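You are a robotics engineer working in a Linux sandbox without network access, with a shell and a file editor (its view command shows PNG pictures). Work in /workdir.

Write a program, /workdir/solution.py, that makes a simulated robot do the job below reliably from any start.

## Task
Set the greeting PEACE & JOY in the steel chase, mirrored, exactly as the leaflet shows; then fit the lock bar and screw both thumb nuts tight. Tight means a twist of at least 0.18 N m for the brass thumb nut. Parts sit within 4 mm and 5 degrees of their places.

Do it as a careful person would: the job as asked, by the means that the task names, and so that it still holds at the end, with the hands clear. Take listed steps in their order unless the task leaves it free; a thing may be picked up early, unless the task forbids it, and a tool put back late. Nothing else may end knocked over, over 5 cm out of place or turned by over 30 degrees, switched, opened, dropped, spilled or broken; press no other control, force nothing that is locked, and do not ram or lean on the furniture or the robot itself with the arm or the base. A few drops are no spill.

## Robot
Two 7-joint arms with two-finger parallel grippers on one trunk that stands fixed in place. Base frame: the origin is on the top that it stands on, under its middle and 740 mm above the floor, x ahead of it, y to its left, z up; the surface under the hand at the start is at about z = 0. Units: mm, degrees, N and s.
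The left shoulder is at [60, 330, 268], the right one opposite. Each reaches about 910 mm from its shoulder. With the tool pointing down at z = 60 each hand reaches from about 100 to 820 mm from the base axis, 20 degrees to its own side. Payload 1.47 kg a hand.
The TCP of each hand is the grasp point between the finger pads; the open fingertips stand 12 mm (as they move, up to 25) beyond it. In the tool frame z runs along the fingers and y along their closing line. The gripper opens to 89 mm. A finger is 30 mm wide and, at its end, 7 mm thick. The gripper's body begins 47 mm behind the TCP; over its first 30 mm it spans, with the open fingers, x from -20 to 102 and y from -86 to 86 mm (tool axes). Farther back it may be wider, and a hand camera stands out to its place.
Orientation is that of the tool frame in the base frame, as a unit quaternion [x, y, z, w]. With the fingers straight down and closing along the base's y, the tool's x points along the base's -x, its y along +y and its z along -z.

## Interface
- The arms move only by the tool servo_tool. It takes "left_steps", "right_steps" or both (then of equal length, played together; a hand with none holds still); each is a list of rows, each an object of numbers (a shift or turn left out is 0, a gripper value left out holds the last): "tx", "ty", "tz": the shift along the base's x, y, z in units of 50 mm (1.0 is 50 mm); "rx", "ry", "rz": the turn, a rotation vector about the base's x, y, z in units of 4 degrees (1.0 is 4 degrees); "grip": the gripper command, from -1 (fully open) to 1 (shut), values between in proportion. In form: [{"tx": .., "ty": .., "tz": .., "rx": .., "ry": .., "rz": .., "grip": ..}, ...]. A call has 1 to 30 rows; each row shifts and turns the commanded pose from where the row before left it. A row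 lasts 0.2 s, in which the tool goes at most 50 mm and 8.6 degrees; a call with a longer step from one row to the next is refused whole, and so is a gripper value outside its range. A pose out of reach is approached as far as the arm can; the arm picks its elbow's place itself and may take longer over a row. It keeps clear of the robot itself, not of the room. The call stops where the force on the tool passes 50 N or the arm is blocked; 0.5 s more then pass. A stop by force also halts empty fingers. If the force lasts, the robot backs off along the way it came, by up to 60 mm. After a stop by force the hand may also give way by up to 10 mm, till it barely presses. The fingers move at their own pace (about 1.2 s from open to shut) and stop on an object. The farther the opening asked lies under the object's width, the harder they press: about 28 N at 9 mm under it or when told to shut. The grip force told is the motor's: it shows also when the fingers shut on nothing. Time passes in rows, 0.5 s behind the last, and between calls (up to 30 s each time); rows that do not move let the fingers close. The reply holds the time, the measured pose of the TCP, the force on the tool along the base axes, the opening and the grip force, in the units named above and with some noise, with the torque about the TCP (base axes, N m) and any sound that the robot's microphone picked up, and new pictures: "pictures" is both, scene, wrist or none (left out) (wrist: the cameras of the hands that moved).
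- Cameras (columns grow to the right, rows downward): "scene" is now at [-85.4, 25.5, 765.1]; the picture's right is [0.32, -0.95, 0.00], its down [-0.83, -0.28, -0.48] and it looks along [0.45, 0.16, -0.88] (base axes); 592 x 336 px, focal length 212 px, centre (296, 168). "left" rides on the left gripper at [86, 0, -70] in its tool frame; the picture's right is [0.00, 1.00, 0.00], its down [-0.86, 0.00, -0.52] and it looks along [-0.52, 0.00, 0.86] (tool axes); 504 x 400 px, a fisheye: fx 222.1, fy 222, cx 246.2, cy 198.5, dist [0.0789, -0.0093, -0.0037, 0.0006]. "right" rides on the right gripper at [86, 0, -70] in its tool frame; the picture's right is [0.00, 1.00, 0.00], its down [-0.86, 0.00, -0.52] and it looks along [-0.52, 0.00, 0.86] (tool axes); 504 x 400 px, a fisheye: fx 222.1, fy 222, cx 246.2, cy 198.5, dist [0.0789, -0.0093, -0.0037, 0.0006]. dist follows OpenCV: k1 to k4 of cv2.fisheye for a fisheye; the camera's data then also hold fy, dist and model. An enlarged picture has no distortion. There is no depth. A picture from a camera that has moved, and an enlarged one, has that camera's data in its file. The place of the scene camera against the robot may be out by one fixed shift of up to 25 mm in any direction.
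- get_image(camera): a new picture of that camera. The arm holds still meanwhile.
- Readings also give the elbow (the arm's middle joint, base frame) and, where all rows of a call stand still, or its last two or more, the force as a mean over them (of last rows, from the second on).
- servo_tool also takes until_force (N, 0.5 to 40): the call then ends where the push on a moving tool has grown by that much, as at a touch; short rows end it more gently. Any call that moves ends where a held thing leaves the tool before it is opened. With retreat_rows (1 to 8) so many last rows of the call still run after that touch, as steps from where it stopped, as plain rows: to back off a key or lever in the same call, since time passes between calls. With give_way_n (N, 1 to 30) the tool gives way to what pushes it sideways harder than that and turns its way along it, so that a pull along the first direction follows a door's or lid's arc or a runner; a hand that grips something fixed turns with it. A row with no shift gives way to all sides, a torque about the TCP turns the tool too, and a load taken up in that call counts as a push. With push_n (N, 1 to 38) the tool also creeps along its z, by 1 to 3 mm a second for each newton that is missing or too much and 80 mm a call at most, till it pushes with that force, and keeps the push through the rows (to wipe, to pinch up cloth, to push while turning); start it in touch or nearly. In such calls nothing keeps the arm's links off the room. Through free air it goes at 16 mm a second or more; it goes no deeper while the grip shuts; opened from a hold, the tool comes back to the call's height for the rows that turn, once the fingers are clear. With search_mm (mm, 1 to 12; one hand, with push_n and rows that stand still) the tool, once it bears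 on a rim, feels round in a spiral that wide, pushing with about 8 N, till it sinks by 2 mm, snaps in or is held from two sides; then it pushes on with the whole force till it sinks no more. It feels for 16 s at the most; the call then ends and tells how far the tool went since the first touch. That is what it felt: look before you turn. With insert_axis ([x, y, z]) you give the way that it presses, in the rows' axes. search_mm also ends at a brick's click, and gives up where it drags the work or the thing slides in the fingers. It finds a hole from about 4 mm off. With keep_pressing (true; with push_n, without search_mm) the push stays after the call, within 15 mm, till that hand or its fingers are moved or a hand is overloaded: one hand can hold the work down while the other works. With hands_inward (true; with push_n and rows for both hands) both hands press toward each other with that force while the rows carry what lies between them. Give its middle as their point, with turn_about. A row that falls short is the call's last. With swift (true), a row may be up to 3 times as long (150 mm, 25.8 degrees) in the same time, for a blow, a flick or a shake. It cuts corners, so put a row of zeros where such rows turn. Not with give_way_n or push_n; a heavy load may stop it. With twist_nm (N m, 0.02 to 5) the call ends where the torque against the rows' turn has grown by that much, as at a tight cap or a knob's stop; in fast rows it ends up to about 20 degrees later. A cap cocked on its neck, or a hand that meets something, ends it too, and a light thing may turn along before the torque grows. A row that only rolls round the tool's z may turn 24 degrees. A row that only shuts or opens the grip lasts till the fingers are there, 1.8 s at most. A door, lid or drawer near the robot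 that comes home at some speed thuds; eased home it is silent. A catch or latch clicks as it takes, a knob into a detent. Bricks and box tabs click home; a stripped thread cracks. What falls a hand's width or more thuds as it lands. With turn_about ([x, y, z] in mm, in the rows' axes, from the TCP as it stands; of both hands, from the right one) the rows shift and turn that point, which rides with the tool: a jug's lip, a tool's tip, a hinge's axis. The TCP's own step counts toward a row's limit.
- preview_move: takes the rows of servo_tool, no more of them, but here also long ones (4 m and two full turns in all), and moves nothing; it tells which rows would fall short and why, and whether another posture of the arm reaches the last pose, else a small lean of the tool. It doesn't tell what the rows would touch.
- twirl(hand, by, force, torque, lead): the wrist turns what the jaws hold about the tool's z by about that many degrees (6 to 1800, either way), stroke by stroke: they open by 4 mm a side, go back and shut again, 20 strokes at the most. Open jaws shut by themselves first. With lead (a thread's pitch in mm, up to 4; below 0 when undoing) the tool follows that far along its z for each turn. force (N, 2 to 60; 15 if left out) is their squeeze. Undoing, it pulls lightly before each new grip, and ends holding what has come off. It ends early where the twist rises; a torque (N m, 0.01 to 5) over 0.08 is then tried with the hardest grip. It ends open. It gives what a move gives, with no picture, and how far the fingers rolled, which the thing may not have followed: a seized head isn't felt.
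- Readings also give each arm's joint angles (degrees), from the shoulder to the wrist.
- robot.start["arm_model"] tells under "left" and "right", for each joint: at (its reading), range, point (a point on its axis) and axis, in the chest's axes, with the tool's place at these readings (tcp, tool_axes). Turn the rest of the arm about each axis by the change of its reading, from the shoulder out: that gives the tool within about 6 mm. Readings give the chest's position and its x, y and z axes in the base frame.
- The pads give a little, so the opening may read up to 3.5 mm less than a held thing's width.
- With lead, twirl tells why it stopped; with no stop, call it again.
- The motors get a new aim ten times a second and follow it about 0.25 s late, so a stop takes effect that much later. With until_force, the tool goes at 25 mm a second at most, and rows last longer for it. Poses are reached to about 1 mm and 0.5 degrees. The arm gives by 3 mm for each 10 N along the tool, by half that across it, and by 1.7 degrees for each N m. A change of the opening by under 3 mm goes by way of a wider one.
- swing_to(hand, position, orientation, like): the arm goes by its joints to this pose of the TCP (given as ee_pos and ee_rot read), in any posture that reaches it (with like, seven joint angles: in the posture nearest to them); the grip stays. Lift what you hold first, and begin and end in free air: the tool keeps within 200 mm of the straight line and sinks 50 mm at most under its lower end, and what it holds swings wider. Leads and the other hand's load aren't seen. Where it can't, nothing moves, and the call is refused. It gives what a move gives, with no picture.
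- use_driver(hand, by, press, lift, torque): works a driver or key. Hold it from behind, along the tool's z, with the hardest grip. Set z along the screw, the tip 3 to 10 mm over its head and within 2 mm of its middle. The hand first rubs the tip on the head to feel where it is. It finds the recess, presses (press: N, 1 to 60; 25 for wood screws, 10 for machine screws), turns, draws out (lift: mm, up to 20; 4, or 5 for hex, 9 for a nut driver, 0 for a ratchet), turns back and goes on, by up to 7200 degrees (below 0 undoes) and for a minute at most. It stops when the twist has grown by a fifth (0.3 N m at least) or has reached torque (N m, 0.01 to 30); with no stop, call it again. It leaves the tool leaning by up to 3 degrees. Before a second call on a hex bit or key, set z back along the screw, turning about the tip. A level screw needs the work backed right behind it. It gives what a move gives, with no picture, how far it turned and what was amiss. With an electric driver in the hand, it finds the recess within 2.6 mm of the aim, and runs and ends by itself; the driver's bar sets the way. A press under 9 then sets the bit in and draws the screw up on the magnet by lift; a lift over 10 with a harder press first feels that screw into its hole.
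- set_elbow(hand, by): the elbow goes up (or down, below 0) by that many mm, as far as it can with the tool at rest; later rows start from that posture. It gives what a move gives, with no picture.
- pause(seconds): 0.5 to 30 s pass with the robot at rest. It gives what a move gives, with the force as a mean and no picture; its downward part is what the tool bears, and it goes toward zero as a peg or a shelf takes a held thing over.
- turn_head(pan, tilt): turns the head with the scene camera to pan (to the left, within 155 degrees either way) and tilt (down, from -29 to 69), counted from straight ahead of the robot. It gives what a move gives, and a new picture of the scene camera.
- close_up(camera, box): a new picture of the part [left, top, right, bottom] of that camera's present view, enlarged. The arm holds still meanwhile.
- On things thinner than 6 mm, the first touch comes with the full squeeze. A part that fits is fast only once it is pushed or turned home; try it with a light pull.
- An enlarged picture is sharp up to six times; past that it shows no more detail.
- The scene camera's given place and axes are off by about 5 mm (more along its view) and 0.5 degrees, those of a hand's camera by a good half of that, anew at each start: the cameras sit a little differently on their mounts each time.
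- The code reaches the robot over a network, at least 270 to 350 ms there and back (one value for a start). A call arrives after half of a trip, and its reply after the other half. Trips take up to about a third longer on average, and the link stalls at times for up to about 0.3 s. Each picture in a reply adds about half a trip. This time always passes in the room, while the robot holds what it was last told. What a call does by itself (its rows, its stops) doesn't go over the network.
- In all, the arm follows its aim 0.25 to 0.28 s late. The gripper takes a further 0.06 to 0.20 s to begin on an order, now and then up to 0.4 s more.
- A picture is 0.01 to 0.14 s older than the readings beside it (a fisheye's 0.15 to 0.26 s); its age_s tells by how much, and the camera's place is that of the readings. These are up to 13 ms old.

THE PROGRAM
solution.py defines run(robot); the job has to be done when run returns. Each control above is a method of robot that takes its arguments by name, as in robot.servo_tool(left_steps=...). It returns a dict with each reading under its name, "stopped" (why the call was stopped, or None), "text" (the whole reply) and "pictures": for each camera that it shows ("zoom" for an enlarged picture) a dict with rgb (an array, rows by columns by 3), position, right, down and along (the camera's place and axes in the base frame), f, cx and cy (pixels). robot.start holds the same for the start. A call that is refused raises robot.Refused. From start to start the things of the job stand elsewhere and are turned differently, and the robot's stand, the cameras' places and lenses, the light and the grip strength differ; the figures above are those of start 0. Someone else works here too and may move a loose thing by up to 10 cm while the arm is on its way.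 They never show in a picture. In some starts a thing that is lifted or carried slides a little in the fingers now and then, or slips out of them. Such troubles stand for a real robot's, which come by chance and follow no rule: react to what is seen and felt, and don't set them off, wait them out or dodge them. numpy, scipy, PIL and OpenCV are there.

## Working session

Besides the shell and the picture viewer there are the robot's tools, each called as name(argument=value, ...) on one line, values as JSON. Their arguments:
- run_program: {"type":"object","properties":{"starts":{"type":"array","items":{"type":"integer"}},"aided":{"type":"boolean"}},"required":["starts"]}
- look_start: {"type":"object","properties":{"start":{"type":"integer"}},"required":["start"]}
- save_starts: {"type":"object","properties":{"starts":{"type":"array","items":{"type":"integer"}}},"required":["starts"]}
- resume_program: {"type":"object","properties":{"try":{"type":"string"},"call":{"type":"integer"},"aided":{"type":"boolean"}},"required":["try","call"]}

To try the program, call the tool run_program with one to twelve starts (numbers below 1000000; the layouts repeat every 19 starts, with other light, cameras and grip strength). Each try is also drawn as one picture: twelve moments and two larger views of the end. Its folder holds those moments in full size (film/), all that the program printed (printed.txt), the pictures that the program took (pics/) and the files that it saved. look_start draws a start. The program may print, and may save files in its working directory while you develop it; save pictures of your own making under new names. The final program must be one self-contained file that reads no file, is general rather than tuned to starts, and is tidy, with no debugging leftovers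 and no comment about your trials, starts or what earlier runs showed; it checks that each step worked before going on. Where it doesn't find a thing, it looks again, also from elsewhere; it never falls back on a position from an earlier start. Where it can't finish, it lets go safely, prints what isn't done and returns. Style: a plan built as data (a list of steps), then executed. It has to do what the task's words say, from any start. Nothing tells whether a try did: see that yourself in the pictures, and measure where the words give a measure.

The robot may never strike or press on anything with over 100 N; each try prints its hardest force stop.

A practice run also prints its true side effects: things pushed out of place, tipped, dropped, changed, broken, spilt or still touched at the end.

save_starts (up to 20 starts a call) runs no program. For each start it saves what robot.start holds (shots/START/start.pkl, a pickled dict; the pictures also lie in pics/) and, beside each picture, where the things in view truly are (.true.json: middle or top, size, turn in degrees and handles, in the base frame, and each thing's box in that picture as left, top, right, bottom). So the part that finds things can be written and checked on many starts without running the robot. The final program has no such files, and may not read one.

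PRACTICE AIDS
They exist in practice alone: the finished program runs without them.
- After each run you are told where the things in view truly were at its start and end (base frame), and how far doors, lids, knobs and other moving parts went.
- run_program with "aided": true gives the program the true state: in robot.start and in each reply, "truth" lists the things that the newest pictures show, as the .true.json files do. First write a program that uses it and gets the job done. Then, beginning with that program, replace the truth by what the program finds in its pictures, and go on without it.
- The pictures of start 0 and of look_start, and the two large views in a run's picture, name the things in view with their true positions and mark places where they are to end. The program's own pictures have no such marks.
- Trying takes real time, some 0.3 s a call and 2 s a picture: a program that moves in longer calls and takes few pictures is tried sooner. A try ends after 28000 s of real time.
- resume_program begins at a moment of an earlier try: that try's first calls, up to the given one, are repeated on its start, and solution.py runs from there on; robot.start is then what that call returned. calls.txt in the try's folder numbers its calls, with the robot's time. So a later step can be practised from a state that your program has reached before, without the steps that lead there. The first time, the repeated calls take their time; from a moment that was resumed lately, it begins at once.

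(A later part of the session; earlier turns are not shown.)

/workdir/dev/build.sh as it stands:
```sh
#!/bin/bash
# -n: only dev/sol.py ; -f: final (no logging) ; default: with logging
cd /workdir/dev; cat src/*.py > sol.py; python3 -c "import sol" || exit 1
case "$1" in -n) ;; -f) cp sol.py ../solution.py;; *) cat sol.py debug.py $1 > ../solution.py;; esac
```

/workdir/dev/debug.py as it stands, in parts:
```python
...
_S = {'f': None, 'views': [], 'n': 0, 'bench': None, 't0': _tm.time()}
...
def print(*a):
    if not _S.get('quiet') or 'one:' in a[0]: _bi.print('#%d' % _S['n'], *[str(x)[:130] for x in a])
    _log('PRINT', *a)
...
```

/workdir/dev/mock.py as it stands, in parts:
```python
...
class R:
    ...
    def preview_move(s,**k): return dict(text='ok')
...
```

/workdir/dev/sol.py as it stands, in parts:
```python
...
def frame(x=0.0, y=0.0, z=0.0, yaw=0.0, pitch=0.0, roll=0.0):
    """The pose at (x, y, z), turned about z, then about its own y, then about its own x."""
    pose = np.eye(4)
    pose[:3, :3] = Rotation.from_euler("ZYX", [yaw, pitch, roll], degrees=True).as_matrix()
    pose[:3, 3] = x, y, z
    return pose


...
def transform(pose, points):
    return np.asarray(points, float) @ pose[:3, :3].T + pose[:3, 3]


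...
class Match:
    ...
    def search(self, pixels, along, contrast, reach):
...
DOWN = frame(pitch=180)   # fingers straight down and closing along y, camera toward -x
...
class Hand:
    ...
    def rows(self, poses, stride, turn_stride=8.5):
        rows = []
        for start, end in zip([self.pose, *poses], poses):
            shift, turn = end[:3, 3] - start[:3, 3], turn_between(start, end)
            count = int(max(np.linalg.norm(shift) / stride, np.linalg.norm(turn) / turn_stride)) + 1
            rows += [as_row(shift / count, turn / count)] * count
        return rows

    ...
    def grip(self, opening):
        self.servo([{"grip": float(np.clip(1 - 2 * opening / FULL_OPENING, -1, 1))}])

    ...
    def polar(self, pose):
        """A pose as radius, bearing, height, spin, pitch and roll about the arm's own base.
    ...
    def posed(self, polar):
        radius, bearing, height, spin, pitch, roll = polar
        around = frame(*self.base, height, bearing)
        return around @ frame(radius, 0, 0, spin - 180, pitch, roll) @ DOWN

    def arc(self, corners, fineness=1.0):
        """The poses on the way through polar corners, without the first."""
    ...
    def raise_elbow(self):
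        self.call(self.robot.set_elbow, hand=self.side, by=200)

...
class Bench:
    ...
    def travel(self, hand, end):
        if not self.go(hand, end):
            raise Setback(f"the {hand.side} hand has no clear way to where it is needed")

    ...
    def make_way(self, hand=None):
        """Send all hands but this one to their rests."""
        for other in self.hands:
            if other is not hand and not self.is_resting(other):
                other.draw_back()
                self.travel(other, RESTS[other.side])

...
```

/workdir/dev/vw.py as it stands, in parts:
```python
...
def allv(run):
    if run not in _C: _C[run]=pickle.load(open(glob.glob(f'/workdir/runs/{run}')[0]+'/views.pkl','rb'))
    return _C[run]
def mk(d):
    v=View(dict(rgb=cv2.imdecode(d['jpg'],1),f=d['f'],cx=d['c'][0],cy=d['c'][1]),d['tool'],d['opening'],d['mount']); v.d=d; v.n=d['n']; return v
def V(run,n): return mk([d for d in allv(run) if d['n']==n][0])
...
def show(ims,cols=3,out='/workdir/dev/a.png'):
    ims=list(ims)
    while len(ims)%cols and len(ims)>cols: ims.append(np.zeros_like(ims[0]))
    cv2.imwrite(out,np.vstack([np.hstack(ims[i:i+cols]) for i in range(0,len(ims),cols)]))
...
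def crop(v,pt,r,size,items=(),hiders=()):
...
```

```bash
cd /workdir/runs; cp -r ../dev/src ../dev/src_v2b; for s in 22 29; do awk '/== put the lock bar/{f=1} f' 020_start$s/out.txt | grep -v "go.move\|viewpoints.grip\|raise_elbow" | sed -n '8,44p' | cut -c1-185; echo; done
```

```text
#547 t719 L reach_for.feel [6, 3.0] (431.0 297.2 30.0|-104.0 0.0 0.0)  w 36.7 F [-0.2, 0.6, 0.0] J3 10 EY 325  
   v548 sees ['bar'] (430.0 296.4 0.0|-13.5 0.0 0.0) d (-0.3 -0.1 0.0|-0.0 0.0 0.0) a 0.91 
#549 t721 L pick.grip [1] (430.8 297.0 30.2|-104.0 0.0 0.0)  w 27.9 F [-0.4, -0.1, 0.8] J3 10 EY 325  
#550 t723 L pick.move [3] (431.2 297.0 72.7|-104.0 0.0 0.0) load (-115.0 125.9 42.5|92.4 0.0 0.0) w 27.9 F [-0.8, -0.5, -0.9] J3 10 EY 325  
   v554 fit_held ['bar'] (249.9 123.0 41.7|-105.7 0.1 -0.5) d (0.6 -0.4 -0.4|-0.5 0.0 -0.4) a 0.84 in chase (101.4 0.1 41.7|0.2 0.1 -0.5)
   v554 fit_held bar d (0.6 -0.4 -0.4|-0.5 0.0 -0.4) a 0.84
#555 t730 L insert.move [1] (250.3 122.2 66.3|164.3 0.2 0.1) load (102.3 0.0 35.7|0.2 -0.1 -0.2) w 27.9 F [0.6, 0.1, -1.9] J3 22 EY 338  
#556 t731 L settle.move [1] (250.0 122.3 65.8|163.8 0.2 0.1) load (102.3 -0.3 35.2|-0.3 -0.1 -0.2) w 27.9 F [0.0, -0.6, -1.9] J3 22 EY 339  
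#557 t732 L settle.move [1] (249.4 123.7 64.9|164.1 0.6 0.0) load (101.1 -1.1 34.3|0.1 -0.0 0.2) w 27.9 F [-0.9, -0.3, -1.3] J3 22 EY 339  
#558 t733 L settle.move [1] (251.3 121.8 66.0|164.1 0.7 0.0) load (102.4 1.3 35.4|0.1 -0.0 0.3) w 27.9 F [0.1, -0.2, -0.6] J3 22 EY 334  
#559 t735 L insert.feel [10, 3.0] (250.8 122.5 62.5|164.0 0.6 0.0) load (101.9 0.6 31.9|-0.0 -0.0 0.2) w 27.9 F [-0.6, -0.2, -0.2] J3 22 EY 336 STOP stopped in row 6 (left hand): touch 
#560 t737 L lower.feel [7, 8] (251.0 122.5 62.9|164.0 0.3 -0.0) load (101.8 0.7 32.3|-0.0 0.0 -0.1) w 27.9 F [-0.6, 0.4, -1.3] J3 22 EY 336 STOP stopped in row 5 (left hand): touch 
#561 t755 L fit_bar.insert [3, 6, 3] (246.4 122.9 52.3|161.8 1.8 -2.0) load (101.6 -3.1 21.7|-2.2 2.0 1.3) w 27.9 F [-1.8, -2.3, 6.9] J3 25 EY 330  the left tool went since the first to
#562 t756 L insert.move [2] (246.4 123.0 52.4|161.8 1.9 -1.8) load (101.6 -3.0 21.8|-2.2 1.8 1.5) w 27.9 F [0.3, -3.8, 0.8] J3 25 EY 326  
#563 t758 L lower.feel [3, 3] (246.5 123.3 52.5|162.1 1.9 -1.5) load (101.5 -3.1 21.9|-1.9 1.5 1.4) w 27.9 F [-1.5, -3.6, -0.1] J3 25 EY 329 STOP stopped in row 3 (left hand): touch 
#564 t759 L release.grip [1] (245.8 125.2 52.6|162.0 1.7 -2.2)  w 36.3 F [-0.4, -0.4, 0.8] J3 25 EY 330  
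#566 t761 L draw_back.move [3] (242.9 124.2 117.6|162.0 1.8 -2.1)  w 36.3 F [0.1, -0.2, 0.6] J3 22 EY 371  
   v567 sees ['bar'] (247.0 124.2 19.8|-106.6 0.0 0.0) d (-0.1 0.3 11.8|-0.6 0.0 0.0) a 0.89 in chase (101.4 -2.7 19.8|-0.6 0.0 0.0)
== press the lock bar down cpu 24
#577 t776 R press_bar.grip [1] (249.3 119.0 106.5|-16.1 0.2 -0.0)  w 0.0 F [-0.7, 0.3, -0.9] J3 16 EY -230  
#578 t777 R press_bar.move [2] (248.5 116.4 68.3|-16.1 0.1 0.1)  w 0.0 F [0.0, 0.5, 0.7] J3 16 EY -218  
#579 t780 R press_bar.feel [12, 12] (246.7 118.2 56.2|-16.1 0.1 0.1)  w 0.0 F [0.0, -0.6, 0.0] J3 16 EY -209 STOP stopped in row 7 (right hand): touch 
#581 t781 R draw_back.move [3] (247.0 116.9 121.9|-16.2 0.0 0.1)  w 0.0 F [0.4, -1.3, 0.1] J3 18 EY -239  
PRINT press the lock bar down: the bar does not come to rest on the bed
== stand up what has fallen cpu 24
#586 t787 R reach_for.grip [1] (249.0 124.1 146.8|-15.7 -0.0 -0.2)  w 36.9 F [0.0, 0.0, 0.1] J3 18 EY -243  
   v587 sees ['bar'] (247.2 124.2 19.8|-106.7 0.0 0.0) d (-0.4 -2.6 0.0|-0.7 0.0 0.0) a 0.95 in chase (101.3 -2.6 19.8|-0.7 0.0 0.0)
#588 t789 R reach_for.move [3] (245.9 124.8 79.9|-16.7 -0.4 0.2)  w 36.9 F [0.9, -0.6, -0.2] J3 18 EY -216  
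#589 t790 R settle.move [1] (248.3 123.5 78.5|-16.6 0.3 -0.0)  w 36.9 F [0.5, 0.1, 0.1] J3 18 EY -215  
#590 t791 R settle.move [1] (247.2 124.5 79.8|-17.1 -0.0 -0.2)  w 36.9 F [0.4, -0.2, -0.2] J3 18 EY -215  
#591 t793 R reach_for.feel [7, 3.0] (247.6 124.2 54.9|-16.6 -0.2 0.1)  w 36.9 F [-0.8, 0.5, 0.5] J3 17 EY -208  
   v592 sees ['bar'] (247.1 124.2 19.8|-106.8 0.0 0.0) d (0.0 -0.1 0.0|-0.0 0.0 0.0) a 0.86 in chase (101.3 -2.6 19.8|-0.8 0.0 0.0)
#593 t796 R pick.grip [1] (247.6 124.2 55.1|-16.6 -0.2 0.1)  w 0.1 F [0.4, 0.4, 0.2] J3 17 EY -207  
#594 t798 R pick.grip [1] (247.5 124.2 55.1|-16.6 -0.2 0.1)  w 36.8 F [0.2, 0.4, 0.2] J3 17 EY -207  
PRINT stand up what has fallen: the bar is not squarely between the fingers
== have the hands empty and up cpu 26
#596 t800 R draw_back.move [3] (247.7 122.9 120.8|-16.4 -0.1 0.2)  w 36.8 F [0.4, -0.6, 0.7] J3 20 EY -233  

#561 t759 L pick.grip [1] (376.1 337.2 31.2|94.9 0.1 -0.1)  w 28.1 F [0.0, -0.1, -0.3] J3 -24 EY 338  
#562 t760 L pick.move [3] (375.6 337.5 75.1|94.9 0.1 -0.1) load (5.9 160.5 43.9|68.8 0.0 0.0) w 28.1 F [0.0, 0.4, -1.0] J3 -22 EY 356  
   v566 fit_held ['bar'] (273.0 181.9 36.6|-64.3 -0.1 0.1) d (-0.7 0.6 -4.2|0.5 0.0 0.1) a 0.88 in chase (101.9 -0.5 36.6|0.0 -0.1 0.1)
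   v566 fit_held bar d (-0.7 0.6 -4.2|0.5 0.0 0.1) a 0.88
#567 t766 L insert.move [1] (272.8 182.6 70.6|25.8 0.1 -0.1) load (101.6 -0.0 35.2|-0.2 -0.0 0.0) w 28.1 F [0.5, -0.1, -1.6] J3 -13 EY 395  
#568 t768 L insert.feel [9, 3.0] (273.4 183.0 65.7|25.8 0.1 -0.1) load (101.5 0.7 30.3|-0.2 -0.0 0.0) w 28.1 F [-1.4, 0.9, -1.3] J3 -13 EY 386 STOP stopped in row 6 (left hand): touch 
#569 t770 L lower.feel [5, 8] (273.4 182.9 60.6|25.7 0.3 -0.2) load (101.7 0.6 25.2|-0.3 -0.1 -0.1) w 28.1 F [-3.0, -0.9, 0.5] J3 -13 EY 386  
#570 t771 L release.grip [1] (274.1 183.5 60.0|25.7 -0.2 0.1)  w 37.0 F [0.5, 0.0, -0.5] J3 -13 EY 383  
#572 t773 L draw_back.move [3] (273.2 182.9 125.7|25.7 -0.3 -0.1)  w 37.6 F [-0.2, 0.1, -0.5] J3 -11 EY 430  
   v573 sees ['bar'] (274.5 183.1 18.9|-64.2 0.0 0.0) d (0.1 -0.0 10.9|-0.2 0.0 0.0) a 0.99 in chase (101.7 0.5 18.9|-0.2 0.0 0.0)
== press the lock bar down cpu 25
#578 t777 L press_bar.grip [1] (275.8 179.1 104.0|26.1 0.4 -0.1)  w 0.0 F [0.2, 0.2, 0.0] J3 -12 EY 414  
#579 t778 L press_bar.move [2] (276.0 178.8 68.8|26.2 -0.1 0.3)  w 0.0 F [0.0, 0.7, -0.5] J3 -12 EY 389  
#580 t780 L press_bar.feel [12, 12] (277.1 177.4 55.8|25.8 -0.1 0.2)  w 0.0 F [0.5, 0.6, -0.3] J3 -13 EY 373 STOP stopped in row 7 (left hand): touch 
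#582 t782 L draw_back.move [3] (278.4 177.9 120.6|25.8 -0.1 0.1)  w 0.0 F [-0.1, 0.5, 0.2] J3 -11 EY 418  
PRINT press the lock bar down: the bar does not come to rest on the bed
== stand up what has fallen cpu 25
#587 t788 L reach_for.grip [1] (274.2 182.5 145.2|26.0 0.0 -0.1)  w 36.8 F [-0.1, -0.1, 0.3] J3 -11 EY 436  
   v588 sees ['bar'] (272.2 182.4 19.4|-64.2 0.0 0.0) d (-0.3 -1.9 0.0|-0.2 0.0 0.0) a 0.65 in chase (101.4 -1.9 19.4|-0.2 0.0 0.0)
#589 t790 L reach_for.move [3] (271.8 182.3 82.1|26.0 0.1 0.0)  w 36.8 F [0.4, -0.3, -0.3] J3 -12 EY 404  
#590 t791 L settle.move [1] (271.6 182.7 78.7|25.5 -0.0 -0.0)  w 36.8 F [0.0, 0.5, 0.6] J3 -12 EY 399  
#591 t793 L reach_for.feel [6, 3.0] (271.3 181.3 54.3|25.5 -0.0 -0.0)  w 36.8 F [-0.5, -0.4, 0.4] J3 -13 EY 377  
   v592 sees ['bar'] (270.4 182.1 19.4|-64.3 0.0 0.0) d (-0.5 -1.7 0.0|-0.1 0.0 0.0) a 0.56 in chase (100.9 -3.6 19.4|-0.2 0.0 0.0)
#593 t795 L pick.grip [1] (271.4 181.2 54.4|25.8 0.0 -0.1)  w 0.0 F [0.2, 0.1, 0.1] J3 -13 EY 380  
#594 t797 L pick.grip [1] (271.4 181.2 54.4|25.8 0.0 -0.1)  w 36.8 F [0.3, 0.3, 0.0] J3 -13 EY 380  
PRINT stand up what has fallen: the bar is not squarely between the fingers
== have the hands empty and up cpu 27
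#596 t798 L draw_back.move [3] (272.8 183.7 118.3|25.8 -0.1 -0.1)  w 36.8 F [0.6, -0.1, -0.7] J3 -12 EY 426  
== find the chase and all parts cpu 27
   v604 sees ['bar'] (270.0 182.4 17.3|-64.3 2.0 -0.3) d (-0.5 -0.2 -2.1|-0.0 2.0 -0.3) a 0.36 in chase (100.4 -3.8 17.3|-0.3 2.0 -0.3)
   FALLEN [604, 609, 615] bar [270.4 182.1  15. ] ('(271.0 185.1 23.4|115.8 25.5 179.8)', 'lean 154', 'in chase', '(98.4 -1.8 23.4|179.8 25.5 179.8)')
== stand up what has fallen cpu 38
PRINT stand up what has fallen: neither hand can get at it
== find the chase and all parts cpu 40
   v623 sees ['bar'] (274.9 178.4 15.5|-64.0 -28.2 -0.2) d (3.6 0.6 1.6|0.2 -2.7 -0.4) a 0.51 in chase (106.1 -1.2 15.5|0.0 -28.2 -0.2)
   FALLEN [623, 628, 633] bar [272.1 182.8  15. ] ('(274.2 178.3 22.3|115.6 -27.0 -179.4)', 'lean 153', 'in chase', '(105.9 -1.9 22.3|179.7 -27.0 -179.4)')
== stand up what has fallen cpu 51
```

```bash
cd /workdir/runs; grep -B9 "PRINT set A" 020_start26/out.txt | cut -c1-200; grep -B6 -A8 "PRINT set Y" 020_start31/out.txt | cut -c1-260; for d in 020_start* 016_start{18,13,14,4} 014_start{9,15,16,18}; do echo $d $(awk '/== put the lock bar|== fit the lock/{f=1} f' $d/out.txt | grep -m1 -B3 release.grip | grep insert.feel | tail -1 | grep -o "load ([^)]*)") $(awk '/== put the lock bar|== fit the lock/{f=1} f' $d/out.txt | grep -m1 "sees \['bar'\].*in chase" | grep -o "in chase.*"); done
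```

```text
#144 t202 L go.move [6] (345.4 496.5 121.5|-122.4 0.1 -0.2)  w 45.2 F [0.1, 1.0, 0.9] J3 21 EY 281  
#145 t204 L go.move [6] (330.4 559.5 125.7|-75.4 -0.0 0.3)  w 45.2 F [0.5, 0.6, 0.1] J3 21 EY 300  
#146 t205 L reach_for.grip [1] (330.3 559.1 126.6|-75.6 0.0 0.4)  w 45.2 F [-0.3, 0.2, 0.3] J3 21 EY 300  
   v147 sees ['A'] (328.8 561.0 0.0|-75.9 0.0 0.0) d (0.1 -0.1 0.0|-0.2 0.0 0.0) a 0.95 
#148 t207 L reach_for.move [3] (327.9 560.8 59.5|-75.6 -0.1 -0.2)  w 45.2 F [0.3, -0.4, 0.4] J3 22 EY 352  
#149 t208 L settle.move [1] (329.8 560.3 60.0|-76.1 0.4 -0.2)  w 45.2 F [-1.0, 0.7, -0.1] J3 22 EY 352  
#150 t209 L settle.move [1] (328.3 559.4 59.8|-76.1 -0.1 -0.1)  w 45.2 F [-0.8, 0.0, -0.2] J3 22 EY 352  
#151 t210 L settle.move [1] (329.5 560.2 59.9|-75.6 -0.1 -0.1)  w 45.2 F [-0.2, -0.3, 0.0] J3 22 EY 351  
#152 t213 L reach_for.feel [7, 3.0] (328.6 558.5 38.5|-75.7 0.1 0.3)  w 45.2 F [-0.6, 0.5, -0.5] J3 22 EY 371 STOP stopped in row 7 (left hand): touch 
PRINT set A as block 4 of line 1: the fingers met something beside the A
#375 t512 L go.move [6] (349.8 408.3 183.7|167.8 0.1 -0.0)  w 44.7 F [-0.1, -0.3, 0.3] J3 -2 EY 307  
#376 t514 L go.move [6] (300.2 497.2 230.1|-144.8 0.0 -0.1)  w 44.7 F [-0.3, 0.1, -0.3] J3 -4 EY 266  
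#378   preview {'right_steps': 11} right hand would fall short: row 11 (row 11: the arm would meet the other arm; short by 25.0 mm and 0.0 degrees; no clear posture reaches the last pose from here; it does with the tool turned by [3.0, 15.0, 0.0] degrees about
#380   preview {'right_steps': 11} right hand would fall short: row 7, 11 (row 7: the arm would meet the other arm; short by 5.0 mm and 0.0 degrees; no clear posture reaches the last pose from here; it does with the tool turned by [3.0, 15.0, 0.0] degrees abou
#382   preview {'right_steps': 11} right hand would fall short: row 7, 11 (row 7: the arm would meet the other arm; short by 3.0 mm and 0.0 degrees; no clear posture reaches the last pose from here; it does with the tool turned by [3.0, 15.0, 0.0] degrees abou
#384   preview {'right_steps': 11} right hand would fall short: row 11 (row 11: the arm would meet the other arm; short by 25.0 mm and 0.0 degrees; no clear posture reaches the last pose from here; it does with the tool turned by [3.0, 15.0, 0.0] degrees about
PRINT set Y as block 3 of line 2: neither hand can bring the Y to its place
== set Y as block 3 of line 2 cpu 22
#386   preview {'right_steps': 11} right hand would fall short: row 11 (row 11: the arm would meet the other arm; short by 25.0 mm and 0.0 degrees; no clear posture reaches the last pose from here; it does with the tool turned by [3.0, 15.0, 0.0] degrees about
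#388   preview {'right_steps': 11} right hand would fall short: row 7, 11 (row 7: the arm would meet the other arm; short by 5.0 mm and 0.0 degrees; no clear posture reaches the last pose from here; it does with the tool turned by [3.0, 15.0, 0.0] degrees abou
#390   preview {'right_steps': 11} right hand would fall short: row 7, 11 (row 7: the arm would meet the other arm; short by 3.0 mm and 0.0 degrees; no clear posture reaches the last pose from here; it does with the tool turned by [3.0, 15.0, 0.0] degrees abou
#392   preview {'right_steps': 11} right hand would fall short: row 11 (row 11: the arm would meet the other arm; short by 25.0 mm and 0.0 degrees; no clear posture reaches the last pose from here; it does with the tool turned by [3.0, 15.0, 0.0] degrees about
#396 t528 L go.move [6] (348.2 409.1 193.1|168.4 0.1 -0.1)  w 44.7 F [-0.7, 0.2, 0.3] J3 -2 EY 307  
#397 t530 L go.move [6] (369.3 308.9 154.3|121.0 -0.4 -0.0)  w 44.7 F [-0.5, 0.1, 0.1] J3 1 EY 335  
#398 t532 L go.move [6] (350.5 203.9 119.0|74.6 0.3 0.4)  w 44.7 F [-1.1, 0.7, 0.5] J3 4 EY 346  
020_start19 load (102.2 0.5 25.8|-0.1 0.1 0.2) in chase (101.8 -0.2 7.6|0.1 0.0 0.0)
020_start20 load (101.5 0.0 23.6|0.1 0.0 -0.2) in chase (101.5 -0.5 5.9|0.3 0.0 0.0)
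020_start21 load (102.1 0.1 30.7|0.1 0.3 0.1) in chase (102.6 -0.1 7.7|-0.3 0.0 0.0)
020_start22 in chase (101.4 -2.7 19.8|-0.6 0.0 0.0)
020_start24 load (101.5 -0.4 25.3|-0.1 -0.1 -0.1) in chase (101.3 -1.5 6.5|0.4 0.0 0.0)
020_start25 load (101.4 -0.2 24.6|0.0 -0.2 0.6) in chase (101.3 0.1 6.2|-0.1 0.0 0.0)
020_start26 load (101.6 -0.2 24.1|-0.0 -0.0 0.3) in chase (101.7 0.6 6.6|-0.8 0.0 0.0)
020_start27 in chase (101.5 -0.6 6.0|0.1 0.0 0.0)
020_start29 load (101.5 0.7 30.3|-0.2 -0.0 0.0) in chase (101.7 0.5 18.9|-0.2 0.0 0.0)
020_start30 load (101.7 0.0 27.9|-0.4 -0.3 -0.2) in chase (100.9 -0.1 6.5|-0.0 0.0 0.0)
020_start31 load (101.4 -0.8 25.4|0.0 -0.0 -0.0) in chase (101.4 -1.2 6.9|-0.6 0.0 0.0)
020_start36 load (102.0 -0.3 26.1|-0.1 -0.3 -0.2) in chase (101.2 -0.4 6.3|-0.6 0.0 0.0)
016_start18 load (101.7 -0.1 26.3|0.0 -0.1 0.0) in chase (102.1 -1.3 6.9|1.0 0.0 0.0)
016_start13 load (102.4 -0.6 25.5|-0.2 0.0 0.4) in chase (101.9 -0.1 7.6|-0.3 0.0 0.0)
016_start14 load (102.1 -0.9 23.9|-0.5 -0.2 0.2) in chase (101.7 -4.4 19.3|-0.3 0.0 0.0)
016_start4 load (102.2 -0.1 31.1|0.2 0.0 -0.3) in chase (101.2 -1.9 8.3|0.3 0.0 0.0)
014_start9 load (102.6 -0.3 25.5|-0.1 0.2 -0.1) in chase (101.9 -0.6 7.2|-0.2 0.0 0.0)
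014_start15 load (102.7 -0.0 25.7|-0.0 -0.2 -0.0) in chase (102.0 0.0 6.3|-0.8 0.0 0.0)
014_start16 load (102.2 0.3 24.6|0.1 0.0 0.0) in chase (102.3 0.3 7.1|-0.2 0.0 0.0)
014_start18 load (101.2 -0.1 30.3|-0.2 0.3 0.2) in chase (100.8 -0.8 5.5|-0.7 0.0 0.0)
```

```bash
cd /workdir/dev; cat > t.py <<'EOF'
from vw import *
r='020_start29'
ims=[]
for n in (566,573,588,604,609,615):
    v=V(r,n); ims.append(crop(v,transform(v.d['chase'],(101.7,0,25)),75,330))
for n in [d['n'] for d in allv(r) if 640<d['n']<700][-8:][:2]:
    v=V(r,n); ims.append(crop(v,transform(v.d['chase'],(101.7,0,25)),75,330))
# studs close
for r,k in (('020_start29','star'),('020_start22','spacer')):
    ds=[d for d in allv(r) if d['load'] and d['load'][0]==k]; v=mk(ds[-1])
    for y in (40,-40): ims.append(crop(v,transform(v.d['chase'],(101.7,y,20)),18,330))
show(ims,4)
EOF
python3 t.py;  awk '/== put the lock bar/{f=1} f' ../runs/020_start29/out.txt | grep -v "go.move\|viewpoints.grip\|raise_elbow\|settle" | sed -n '44,75p' | cut -c1-185
```

```text
   v642 sees ['bar'] (272.2 185.6 11.6|-65.0 27.0 -0.6) d (-1.7 1.5 -0.9|-0.5 0.0 0.3) a 0.31 in chase (98.5 -0.4 11.6|-0.9 27.0 -0.6)
PRINT stand up what has fallen: the bar is not where it should be
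== find the chase and all parts cpu 52
   v650 sees ['bar'] (272.9 183.1 9.9|-64.2 20.6 -0.1) d (1.3 1.1 -1.3|0.1 -6.5 0.5) a 0.40 in chase (101.0 -0.9 9.9|-0.2 20.6 -0.1)
   FALLEN [650, 656, 662] bar [273.  180.8  15. ] ('(275.8 179.4 26.0|115.6 -18.7 -179.6)', 'lean 161', 'in chase', '(105.7 0.0 26.0|179.7 -18.7 -179.6)')
== stand up what has fallen cpu 64
#668 t915 L reach_for.grip [1] (283.9 164.3 137.7|-154.3 -0.0 -18.5)  w 36.7 F [0.4, 0.4, 0.8] J3 8 EY 344  
   v669 sees ['bar'] (273.6 184.0 14.6|-65.0 18.7 -0.4) d (-1.2 0.1 -0.4|-0.6 0.0 0.2) a 0.42 in chase (100.5 0.1 14.6|-0.9 18.7 -0.4)
PRINT stand up what has fallen: the bar is not where it should be
== find the chase and all parts cpu 66
   v677 sees ['nut'] (402.4 143.3 0.0|0.0 0.0 0.0) d (-0.3 0.6 0.0|0.0 0.0 0.0) a 0.65 
   v677 sees ['bar'] (273.6 182.0 7.6|-64.1 0.5 -0.0) d (2.8 -0.7 -6.4|0.2 -18.2 0.3) a 0.88 in chase (102.4 -0.8 7.6|-0.0 0.5 -0.0)
== press the lock bar down cpu 68
#694 t945 L press_bar.grip [1] (275.7 178.6 105.4|26.1 0.2 0.1)  w 0.2 F [0.6, 0.6, 0.6] J3 -10 EY 410  
#695 t946 L press_bar.move [2] (276.3 178.3 67.8|25.7 -0.4 0.0)  w 0.2 F [-0.4, -0.2, 0.4] J3 -10 EY 384  
#696 t949 L press_bar.feel [12, 12] (276.6 178.6 44.2|25.9 -0.1 -0.1)  w 0.2 F [-0.2, 0.1, 0.3] J3 -11 EY 361 STOP stopped in row 12 (left hand): touch 
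#698 t951 L draw_back.move [3] (276.2 177.8 110.5|25.9 0.2 -0.3)  w 0.2 F [0.3, 0.3, -0.5] J3 -10 EY 415  
== put the upper thumb nut on its stud cpu 68
#704 t957 L reach_for.grip [1] (429.3 322.0 130.3|89.6 -0.2 -0.3)  w 34.8 F [-0.8, 0.5, -0.6] J3 -20 EY 354  
   v705 sees ['nut'] (429.6 322.2 0.0|0.0 0.0 0.0) d (-0.6 0.9 0.0|0.0 0.0 0.0) a 0.89 
#706 t959 L reach_for.move [3] (429.9 323.4 64.8|90.2 -0.2 -0.0)  w 34.8 F [-0.2, -0.3, 0.3] J3 -21 EY 328  
#708 t962 L reach_for.feel [6, 3.0] (430.4 321.4 39.9|90.2 0.2 0.3)  w 34.8 F [0.8, -0.5, 0.4] J3 -20 EY 321  
   v709 sees ['nut'] (429.5 322.3 0.0|0.0 0.0 0.0) d (-0.1 0.1 0.0|0.0 0.0 0.0) a 0.95 
#710 t964 L pick.grip [1] (430.4 321.4 40.2|89.6 0.1 0.2)  w 24.2 F [0.3, 0.6, 0.4] J3 -20 EY 316  
#711 t966 L pick.move [3] (430.7 322.1 82.7|89.6 0.1 0.2) load (43.9 201.3 42.5|64.1 0.0 0.0) w 24.2 F [0.0, 0.1, -1.2] J3 -21 EY 335  
PRINT put the upper thumb nut on its stud: the nut slipped out of the fingers
== have the hands empty and up cpu 69
#714 t970 L release.grip [1] (367.0 241.6 83.2|54.4 0.3 0.2)  w 32.8 F [0.1, 0.3, 0.1] J3 -15 EY 351  
#716 t971 L draw_back.move [3] (367.9 239.4 148.7|54.4 0.3 0.0)  w 32.8 F [0.2, 0.0, -0.4] J3 -13 EY 373  
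== find the chase and all parts cpu 69
   v724 sees ['nut'] (400.0 276.5 0.0|0.0 0.0 0.0) d (0.0 -0.0 0.0|0.0 0.0 0.0) a 0.80 
== put the upper thumb nut on its stud cpu 71
```

View /workdir/dev/a.png

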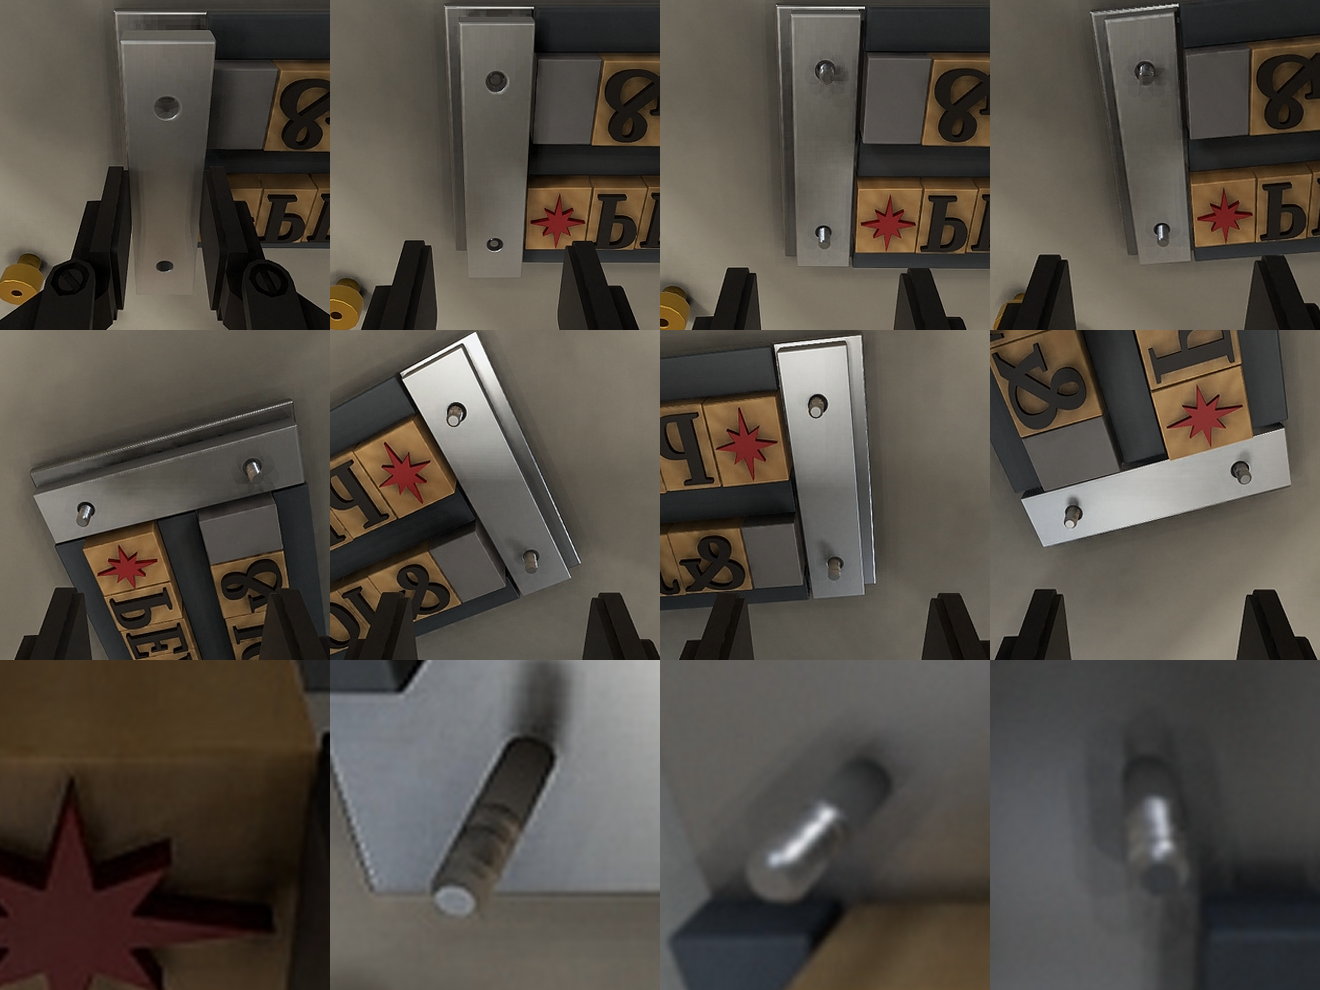

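```bash
cd /workdir/runs; grep -A40 "PRINT set A" 020_start26/out.txt | grep "sees \['A" | head -3 | cut -c1-160; awk '/== set Y/{f=1} /== set O/{f=0} f' 020_start31/out.txt | grep -v "go.move\|viewpoints.grip\|raise_elbow\|settle\|reach_for\|release\|draw_back" | cut -c1-150 | head -50
```

```text
   v162 sees ['A'] (373.3 587.0 0.0|-77.8 0.0 0.0) d (0.0 0.0 0.0|-0.0 0.0 0.0) a 0.93 
   v178 sees ['A'] (373.3 587.4 0.0|-77.8 0.0 0.0) d (-0.3 0.1 0.0|-0.1 0.0 0.0) a 0.98 
   v183 sees ['A'] (373.4 586.9 0.0|-77.8 0.0 0.0) d (0.5 -0.0 0.0|0.0 0.0 0.0) a 0.92 
== set Y as block 3 of line 2 cpu 17
   v320 sees ['Y'] (187.1 548.1 0.0|-105.0 0.0 0.0) d (0.4 0.1 0.0|0.3 0.0 0.0) a 0.95 
   v325 sees ['Y'] (187.0 548.4 0.0|-104.9 0.0 0.0) d (-0.2 -0.2 0.0|0.1 0.0 0.0) a 0.86 
#326 t447 L pick.grip [1] (187.1 548.5 28.2|165.1 0.1 0.2)  w 28.6 F [0.3, -0.3, -0.2] J3 -21 EY 323  
#327 t449 L pick.move [3] (186.9 549.2 70.9|165.1 0.1 0.2) load (-275.8 -103.3 42.7|-4.6 0.0 0.0) w 28.6 F [-0.3, -0.3, -0.2] J3 -19 EY 280  
#331 t456 L put_down.move [3] (349.3 206.6 47.5|164.7 0.3 0.3) load (32.2 117.8 19.3|-5.0 -0.1 0.1) w 28.6 F [0.2, 0.1, 0.9] J3 27 EY 305  
#332 t459 L put_down.feel [6, 3.0] (350.6 205.6 34.3|164.7 0.4 0.3) load (33.0 119.3 6.1|-5.0 -0.1 0.2) w 28.6 F [0.3, 0.4, -1.2] J3 27 EY 307  
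#333 t461 L put_down.feel [8, 3.0] (349.8 204.4 28.1|164.7 -0.1 0.1) load (34.2 118.5 -0.1|-5.0 0.1 -0.2) w 28.6 F [0.2, 1.5, 0.1] J3 27 EY 309 STOP s
   v337 sees ['Y'] (349.5 204.4 0.0|-105.4 0.0 0.0) d (-0.0 -0.1 0.0|-0.1 0.0 0.0) a 0.90 
#341   preview {'right_steps': 11} right hand would fall short: row 7, 11 (row 7: the arm would meet the other arm; short by 5.0 mm and 0.0 degrees; n
#343   preview {'right_steps': 11} right hand would fall short: row 7, 11 (row 7: the arm would meet the other arm; short by 6.0 mm and 0.0 degrees; n
#345   preview {'right_steps': 11} right hand would fall short: row 7, 11 (row 7: the arm would meet the other arm; short by 5.0 mm and 0.0 degrees; n
#347   preview {'right_steps': 11} right hand would fall short: row 11 (row 11: the arm would meet the other arm; short by 29.0 mm and 0.0 degrees; no
   v355 sees ['Y'] (349.9 204.1 0.0|-105.3 0.0 0.0) d (0.2 0.5 0.0|0.1 0.0 0.0) a 0.98 
   v361 sees ['Y'] (350.1 204.2 0.0|-105.3 0.0 0.0) d (-0.2 0.2 0.0|0.0 0.0 0.0) a 0.97 
#362 t494 L pick.grip [1] (350.1 203.7 29.1|74.4 0.0 0.0)  w 36.1 F [0.7, 0.1, -0.1] J3 5 EY 313  
#363 t495 L pick.move [3] (349.5 204.1 71.9|74.4 0.0 0.0) load (33.9 118.5 42.8|-4.9 0.0 0.0) w 36.1 F [0.1, -0.3, 0.3] J3 5 EY 327  
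#366 t498 L put_down.move [3] (350.2 205.2 50.5|74.4 0.0 0.0) load (32.7 118.9 21.4|-4.9 0.0 0.0) w 36.1 F [0.3, 0.1, 0.2] J3 5 EY 323  
#367 t501 L put_down.feel [7, 3.0] (350.1 204.1 33.7|74.4 0.0 0.0) load (33.8 119.0 4.6|-4.9 0.0 0.0) w 36.1 F [0.4, 0.3, -1.1] J3 5 EY 315  
#368 t503 L put_down.feel [6, 3.0] (350.2 204.4 29.3|74.4 0.0 0.0) load (33.5 119.1 0.2|-4.9 0.0 0.0) w 36.1 F [-1.1, -0.7, 0.7] J3 5 EY 315 STOP stop
   v372 sees ['Y'] (350.7 204.4 0.0|-105.6 0.0 0.0) d (0.4 0.6 0.0|-0.3 0.0 0.0) a 0.98 
#378   preview {'right_steps': 11} right hand would fall short: row 11 (row 11: the arm would meet the other arm; short by 25.0 mm and 0.0 degrees; no
#380   preview {'right_steps': 11} right hand would fall short: row 7, 11 (row 7: the arm would meet the other arm; short by 5.0 mm and 0.0 degrees; n
#382   preview {'right_steps': 11} right hand would fall short: row 7, 11 (row 7: the arm would meet the other arm; short by 3.0 mm and 0.0 degrees; n
#384   preview {'right_steps': 11} right hand would fall short: row 11 (row 11: the arm would meet the other arm; short by 25.0 mm and 0.0 degrees; no
PRINT set Y as block 3 of line 2: neither hand can bring the Y to its place
== set Y as block 3 of line 2 cpu 22
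#386   preview {'right_steps': 11} right hand would fall short: row 11 (row 11: the arm would meet the other arm; short by 25.0 mm and 0.0 degrees; no
#388   preview {'right_steps': 11} right hand would fall short: row 7, 11 (row 7: the arm would meet the other arm; short by 5.0 mm and 0.0 degrees; n
#390   preview {'right_steps': 11} right hand would fall short: row 7, 11 (row 7: the arm would meet the other arm; short by 3.0 mm and 0.0 degrees; n
#392   preview {'right_steps': 11} right hand would fall short: row 11 (row 11: the arm would meet the other arm; short by 25.0 mm and 0.0 degrees; no
   v400 sees ['Y'] (350.4 204.5 0.0|-105.6 0.0 0.0) d (-0.0 -0.2 0.0|0.0 0.0 0.0) a 0.98 
   v405 sees ['Y'] (350.5 204.3 0.0|-105.6 0.0 0.0) d (0.2 0.1 0.0|-0.0 0.0 0.0) a 0.97 
#406 t541 L pick.grip [1] (350.5 204.3 29.0|74.2 -0.1 0.1)  w 36.0 F [0.8, 0.5, 0.9] J3 4 EY 314  
#407 t543 L pick.move [3] (349.9 203.3 71.7|74.2 -0.1 0.2) load (35.2 119.1 42.7|-5.3 0.1 -0.1) w 36.0 F [0.2, 0.1, 0.8] J3 4 EY 328  
#410 t546 L put_down.move [3] (350.3 204.9 49.3|74.3 -0.1 0.1) load (33.6 119.2 20.3|-5.1 0.0 0.0) w 36.0 F [0.5, -0.1, 1.2] J3 4 EY 321  
#411 t548 L put_down.feel [7, 3.0] (349.7 205.3 33.1|74.3 -0.1 0.1) load (33.3 118.5 4.1|-5.1 0.0 0.0) w 36.0 F [-0.4, 0.2, -0.6] J3 4 EY 316  
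#412 t551 L put_down.feel [6, 3.0] (350.6 204.9 29.0|73.7 -0.1 0.1) load (33.5 119.5 -0.0|-5.7 -0.0 -0.0) w 36.0 F [0.0, 0.6, -0.4] J3 4 EY 315 STOP s
   v416 sees ['Y'] (350.7 204.5 0.0|-106.3 0.0 0.0) d (0.3 0.1 0.0|-0.6 0.0 0.0) a 0.98 
   v427 sees ['Y'] (350.6 204.7 0.0|-106.5 0.0 0.0) d (-0.1 -0.1 0.0|-0.3 0.0 0.0) a 0.94 
   v431 sees ['Y'] (350.4 204.5 0.0|-106.6 0.0 0.0) d (0.2 -0.2 0.0|-0.0 0.0 0.0) a 0.92 
#432 t578 R pick.grip [1] (350.5 202.3 36.8|-106.9 0.0 0.0)  w 36.0 F [-0.6, 0.7, -0.2] J3 8 EY -139  
#433 t579 R pick.move [3] (350.7 202.1 79.6|-106.9 0.0 0.0) load (34.1 119.6 42.8|-6.3 0.0 0.0) w 36.0 F [1.1, 0.2, -0.5] J3 9 EY -155  
   v436 fit_held ['Y'] (210.2 257.7 42.9|-100.5 -0.7 -0.1) d (-0.2 0.7 0.7|-0.7 -0.6 -0.0) a 0.85 in chase (6.7 -28.1 42.9|-0.1 -0.7 -0.1)
   v436 fit_held Y d (-0.2 0.7 0.7|-0.7 -0.6 -0.0) a 0.85
#437 t584 R insert.move [3] (209.1 253.8 56.7|-100.1 0.9 -0.2) load (7.7 -28.8 20.7|-0.1 0.3 -0.2) w 36.0 F [-0.3, -0.6, 0.2] J3 13 EY -127  
#441 t591 R insert.feel [11, 3.0] (209.3 257.3 45.4|-100.1 0.7 0.3) load (4.4 -28.9 9.3|-0.2 0.1 0.3) w 36.0 F [-0.1, 0.0, 0.9] J3 12 EY -119  
#442 t592 R set_block.feel [2, 5] (209.4 258.9 45.0|-100.1 0.6 0.4) load (2.8 -29.0 8.9|-0.2 0.0 0.3) w 36.0 F [0.7, -0.7, 0.9] J3 12 EY -122  
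   v446 sees ['Y'] (210.0 261.5 8.0|-99.9 0.0 0.0) d (0.1 -0.1 0.0|0.4 0.0 0.0) a 0.94 in chase (2.9 -29.1 8.0|0.4 0.0 0.0)
```

```bash
cd /workdir/dev; cat > x4.py <<'EOF'
import re
def _run(robot):
    bench=Bench(robot); _S['bench']=bench; right,left=bench.hands
    bench.make_way()
    for h in bench.hands: h.grip(45)
    def probe(hand,y,z,yaw):
        a,b=frame(330,y,z,yaw)@DOWN,frame(100,y,z,yaw)@DOWN
        poses=[*hand.arc([hand.polar(hand.pose),hand.polar(a)],.2),b]
        t=robot.preview_move(**{hand.side+'_steps':hand.rows(poses,np.inf,np.inf)})['text']
        m=re.search(r'fall short: row ([\d, ]+) \(row \d+: (.*?); short by ([\d.]+)',t)
        if not m: return 'ok'
        return '%s%d'%(m[2].split()[-1][:1],100+float(m[3]))+('*' if ',' in m[1] else '')
    for yaw in (-100,80):
      for z in (45,110): _bi.print('L',yaw,z,*[probe(left,y,z,yaw) for y in (160,190,220,250,280,310)])
    for bearing,r,z0 in ((35,291,230),(20,291,230),(10,450,300),(50,260,230),(65,230,230),(80,220,230),(35,400,230)):
        bench.travel(left,left.posed(np.array([r,bearing,z0,0,0,0.])))
        left.raise_elbow()
        _bi.print(bearing,r,np.round(left.readings['left_joint angles'][:3]),' | '.join(' '.join(probe(right,y,z,-100) for y in (160,190,220,250,280,310)) for z in (45,110)))
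EOF
./build.sh x4.py
```

```text
(no output)
```

run_program(starts=[5], aided=true)

```text
start 5: the program crashed; ended at 73 s after 126 calls; force stops 0; side effects: none; picture: runs/021_start5/film.png
truly, at the start (base frame, mm): steel type chase middle [304.0, 307.0, 16.0], turned -85.0 degrees; red star type middle [195.0, 67.0, 12.0], turned -135.0 degrees; letter e type middle [162.0, 376.0, 12.0], turned -118.0 degrees; letter c type middle [407.0, 117.0, 12.0], turned -96.0 degrees; letter a type middle [347.0, 547.0, 12.0], turned -79.0 degrees; letter e type middle [262.0, 22.0, 12.0], turned -66.0 degrees; letter p type middle [278.0, 499.0, 12.0], turned -115.0 degrees; red star type middle [310.0, 646.0, 12.0], turned -69.0 degrees; grey spacer middle [343.0, 482.0, 10.0], turned -104.0 degrees; green tree type middle [385.0, 62.0, 12.0], turned -68.0 degrees; letter y type middle [104.0, 454.0, 12.0], turned -121.0 degrees; letter o type middle [82.0, 197.0, 12.0], turned -102.0 degrees; letter j type middle [268.0, 583.0, 12.0], turned -62.0 degrees; ampersand type middle [284.0, 127.0, 12.0], turned -83.0 degrees; grey spacer middle [351.0, 119.0, 10.0], turned -78.0 degrees; alloy lock bar middle [416.0, 448.0, 6.0], turned -7.0 degrees
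truly, at the end (base frame, mm): steel type chase middle [304.0, 307.0, 16.0], turned -85.0 degrees; red star type middle [195.0, 67.0, 12.0], turned -135.0 degrees; letter e type middle [162.0, 376.0, 12.0], turned -118.0 degrees; letter c type middle [407.0, 117.0, 12.0], turned -96.0 degrees; letter a type middle [347.0, 547.0, 12.0], turned -79.0 degrees; letter e type middle [262.0, 22.0, 12.0], turned -66.0 degrees; letter p type middle [278.0, 499.0, 12.0], turned -115.0 degrees; red star type middle [310.0, 646.0, 12.0], turned -69.0 degrees; grey spacer middle [343.0, 482.0, 10.0], turned -104.0 degrees; green tree type middle [385.0, 62.0, 12.0], turned -68.0 degrees; letter y type middle [104.0, 454.0, 12.0], turned -121.0 degrees; letter o type middle [82.0, 197.0, 12.0], turned -102.0 degrees; letter j type middle [268.0, 583.0, 12.0], turned -62.0 degrees; ampersand type middle [284.0, 127.0, 12.0], turned -83.0 degrees; grey spacer middle [351.0, 119.0, 10.0], turned -78.0 degrees; alloy lock bar middle [416.0, 448.0, 6.0], turned -7.0 degrees
L -100 45 s140 b177 s191 s212 s226 s237
L -100 110 ok s128 s147 s167 b193 b204
L 80 45 ok s157 s189 s214 s225 s238
L 80 110 ok ok s123 s163 b191 b205
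35 291 [-34. -37.  -1.] a137 a174 a195 a204 a210 a215 | a138 a188 a210 a217 a210 b206
20 291 [-25. -36.   4.] a128 a170 a187 a193 a200 b209 | a130 a182 a201 a207 a199 b206
10 450 [-20.  -6.  10.] a128 a168 a180 a185 b202 b209 | a130 a181 a195 a199 a199 b206
50 260 [-42. -44.  -7.] a143 a177 a201 a213 a219 a224 | a145 a191 a216 a227 a224 a208
65 230 [-51. -52. -11.] a147 a186 a204 a220 a227 a234 | a151 a197 a221 a235 a238 a220
80 220 [-70. -55.  -7.] a175 a192 a216 a226 a233 a244 | a173 a197 a230 a241 a249 a250
Traceback (most recent call last):
  File "solution.py", line 2147, in run
    try: _run(_Rob(robot))
         ~~~~^^^^^^^^^^^^^
  File "solution.py", line 2165, in _run
    bench.travel(left,left.posed(np.array([r,bearing,z0,0,0,0.])))
    ~~~~~~~~~~~~^^^^^^^^^^^^^^^^^^^^^^^^^^^^^^^^^^^^^^^^^^^^^^^^^^
  File "solution.py", line 1408, in travel
    raise Setback(f"the {hand.side} hand has no clear way to where it is needed")
<run_path>.Setback: the left hand has no clear way to where it is needed
```

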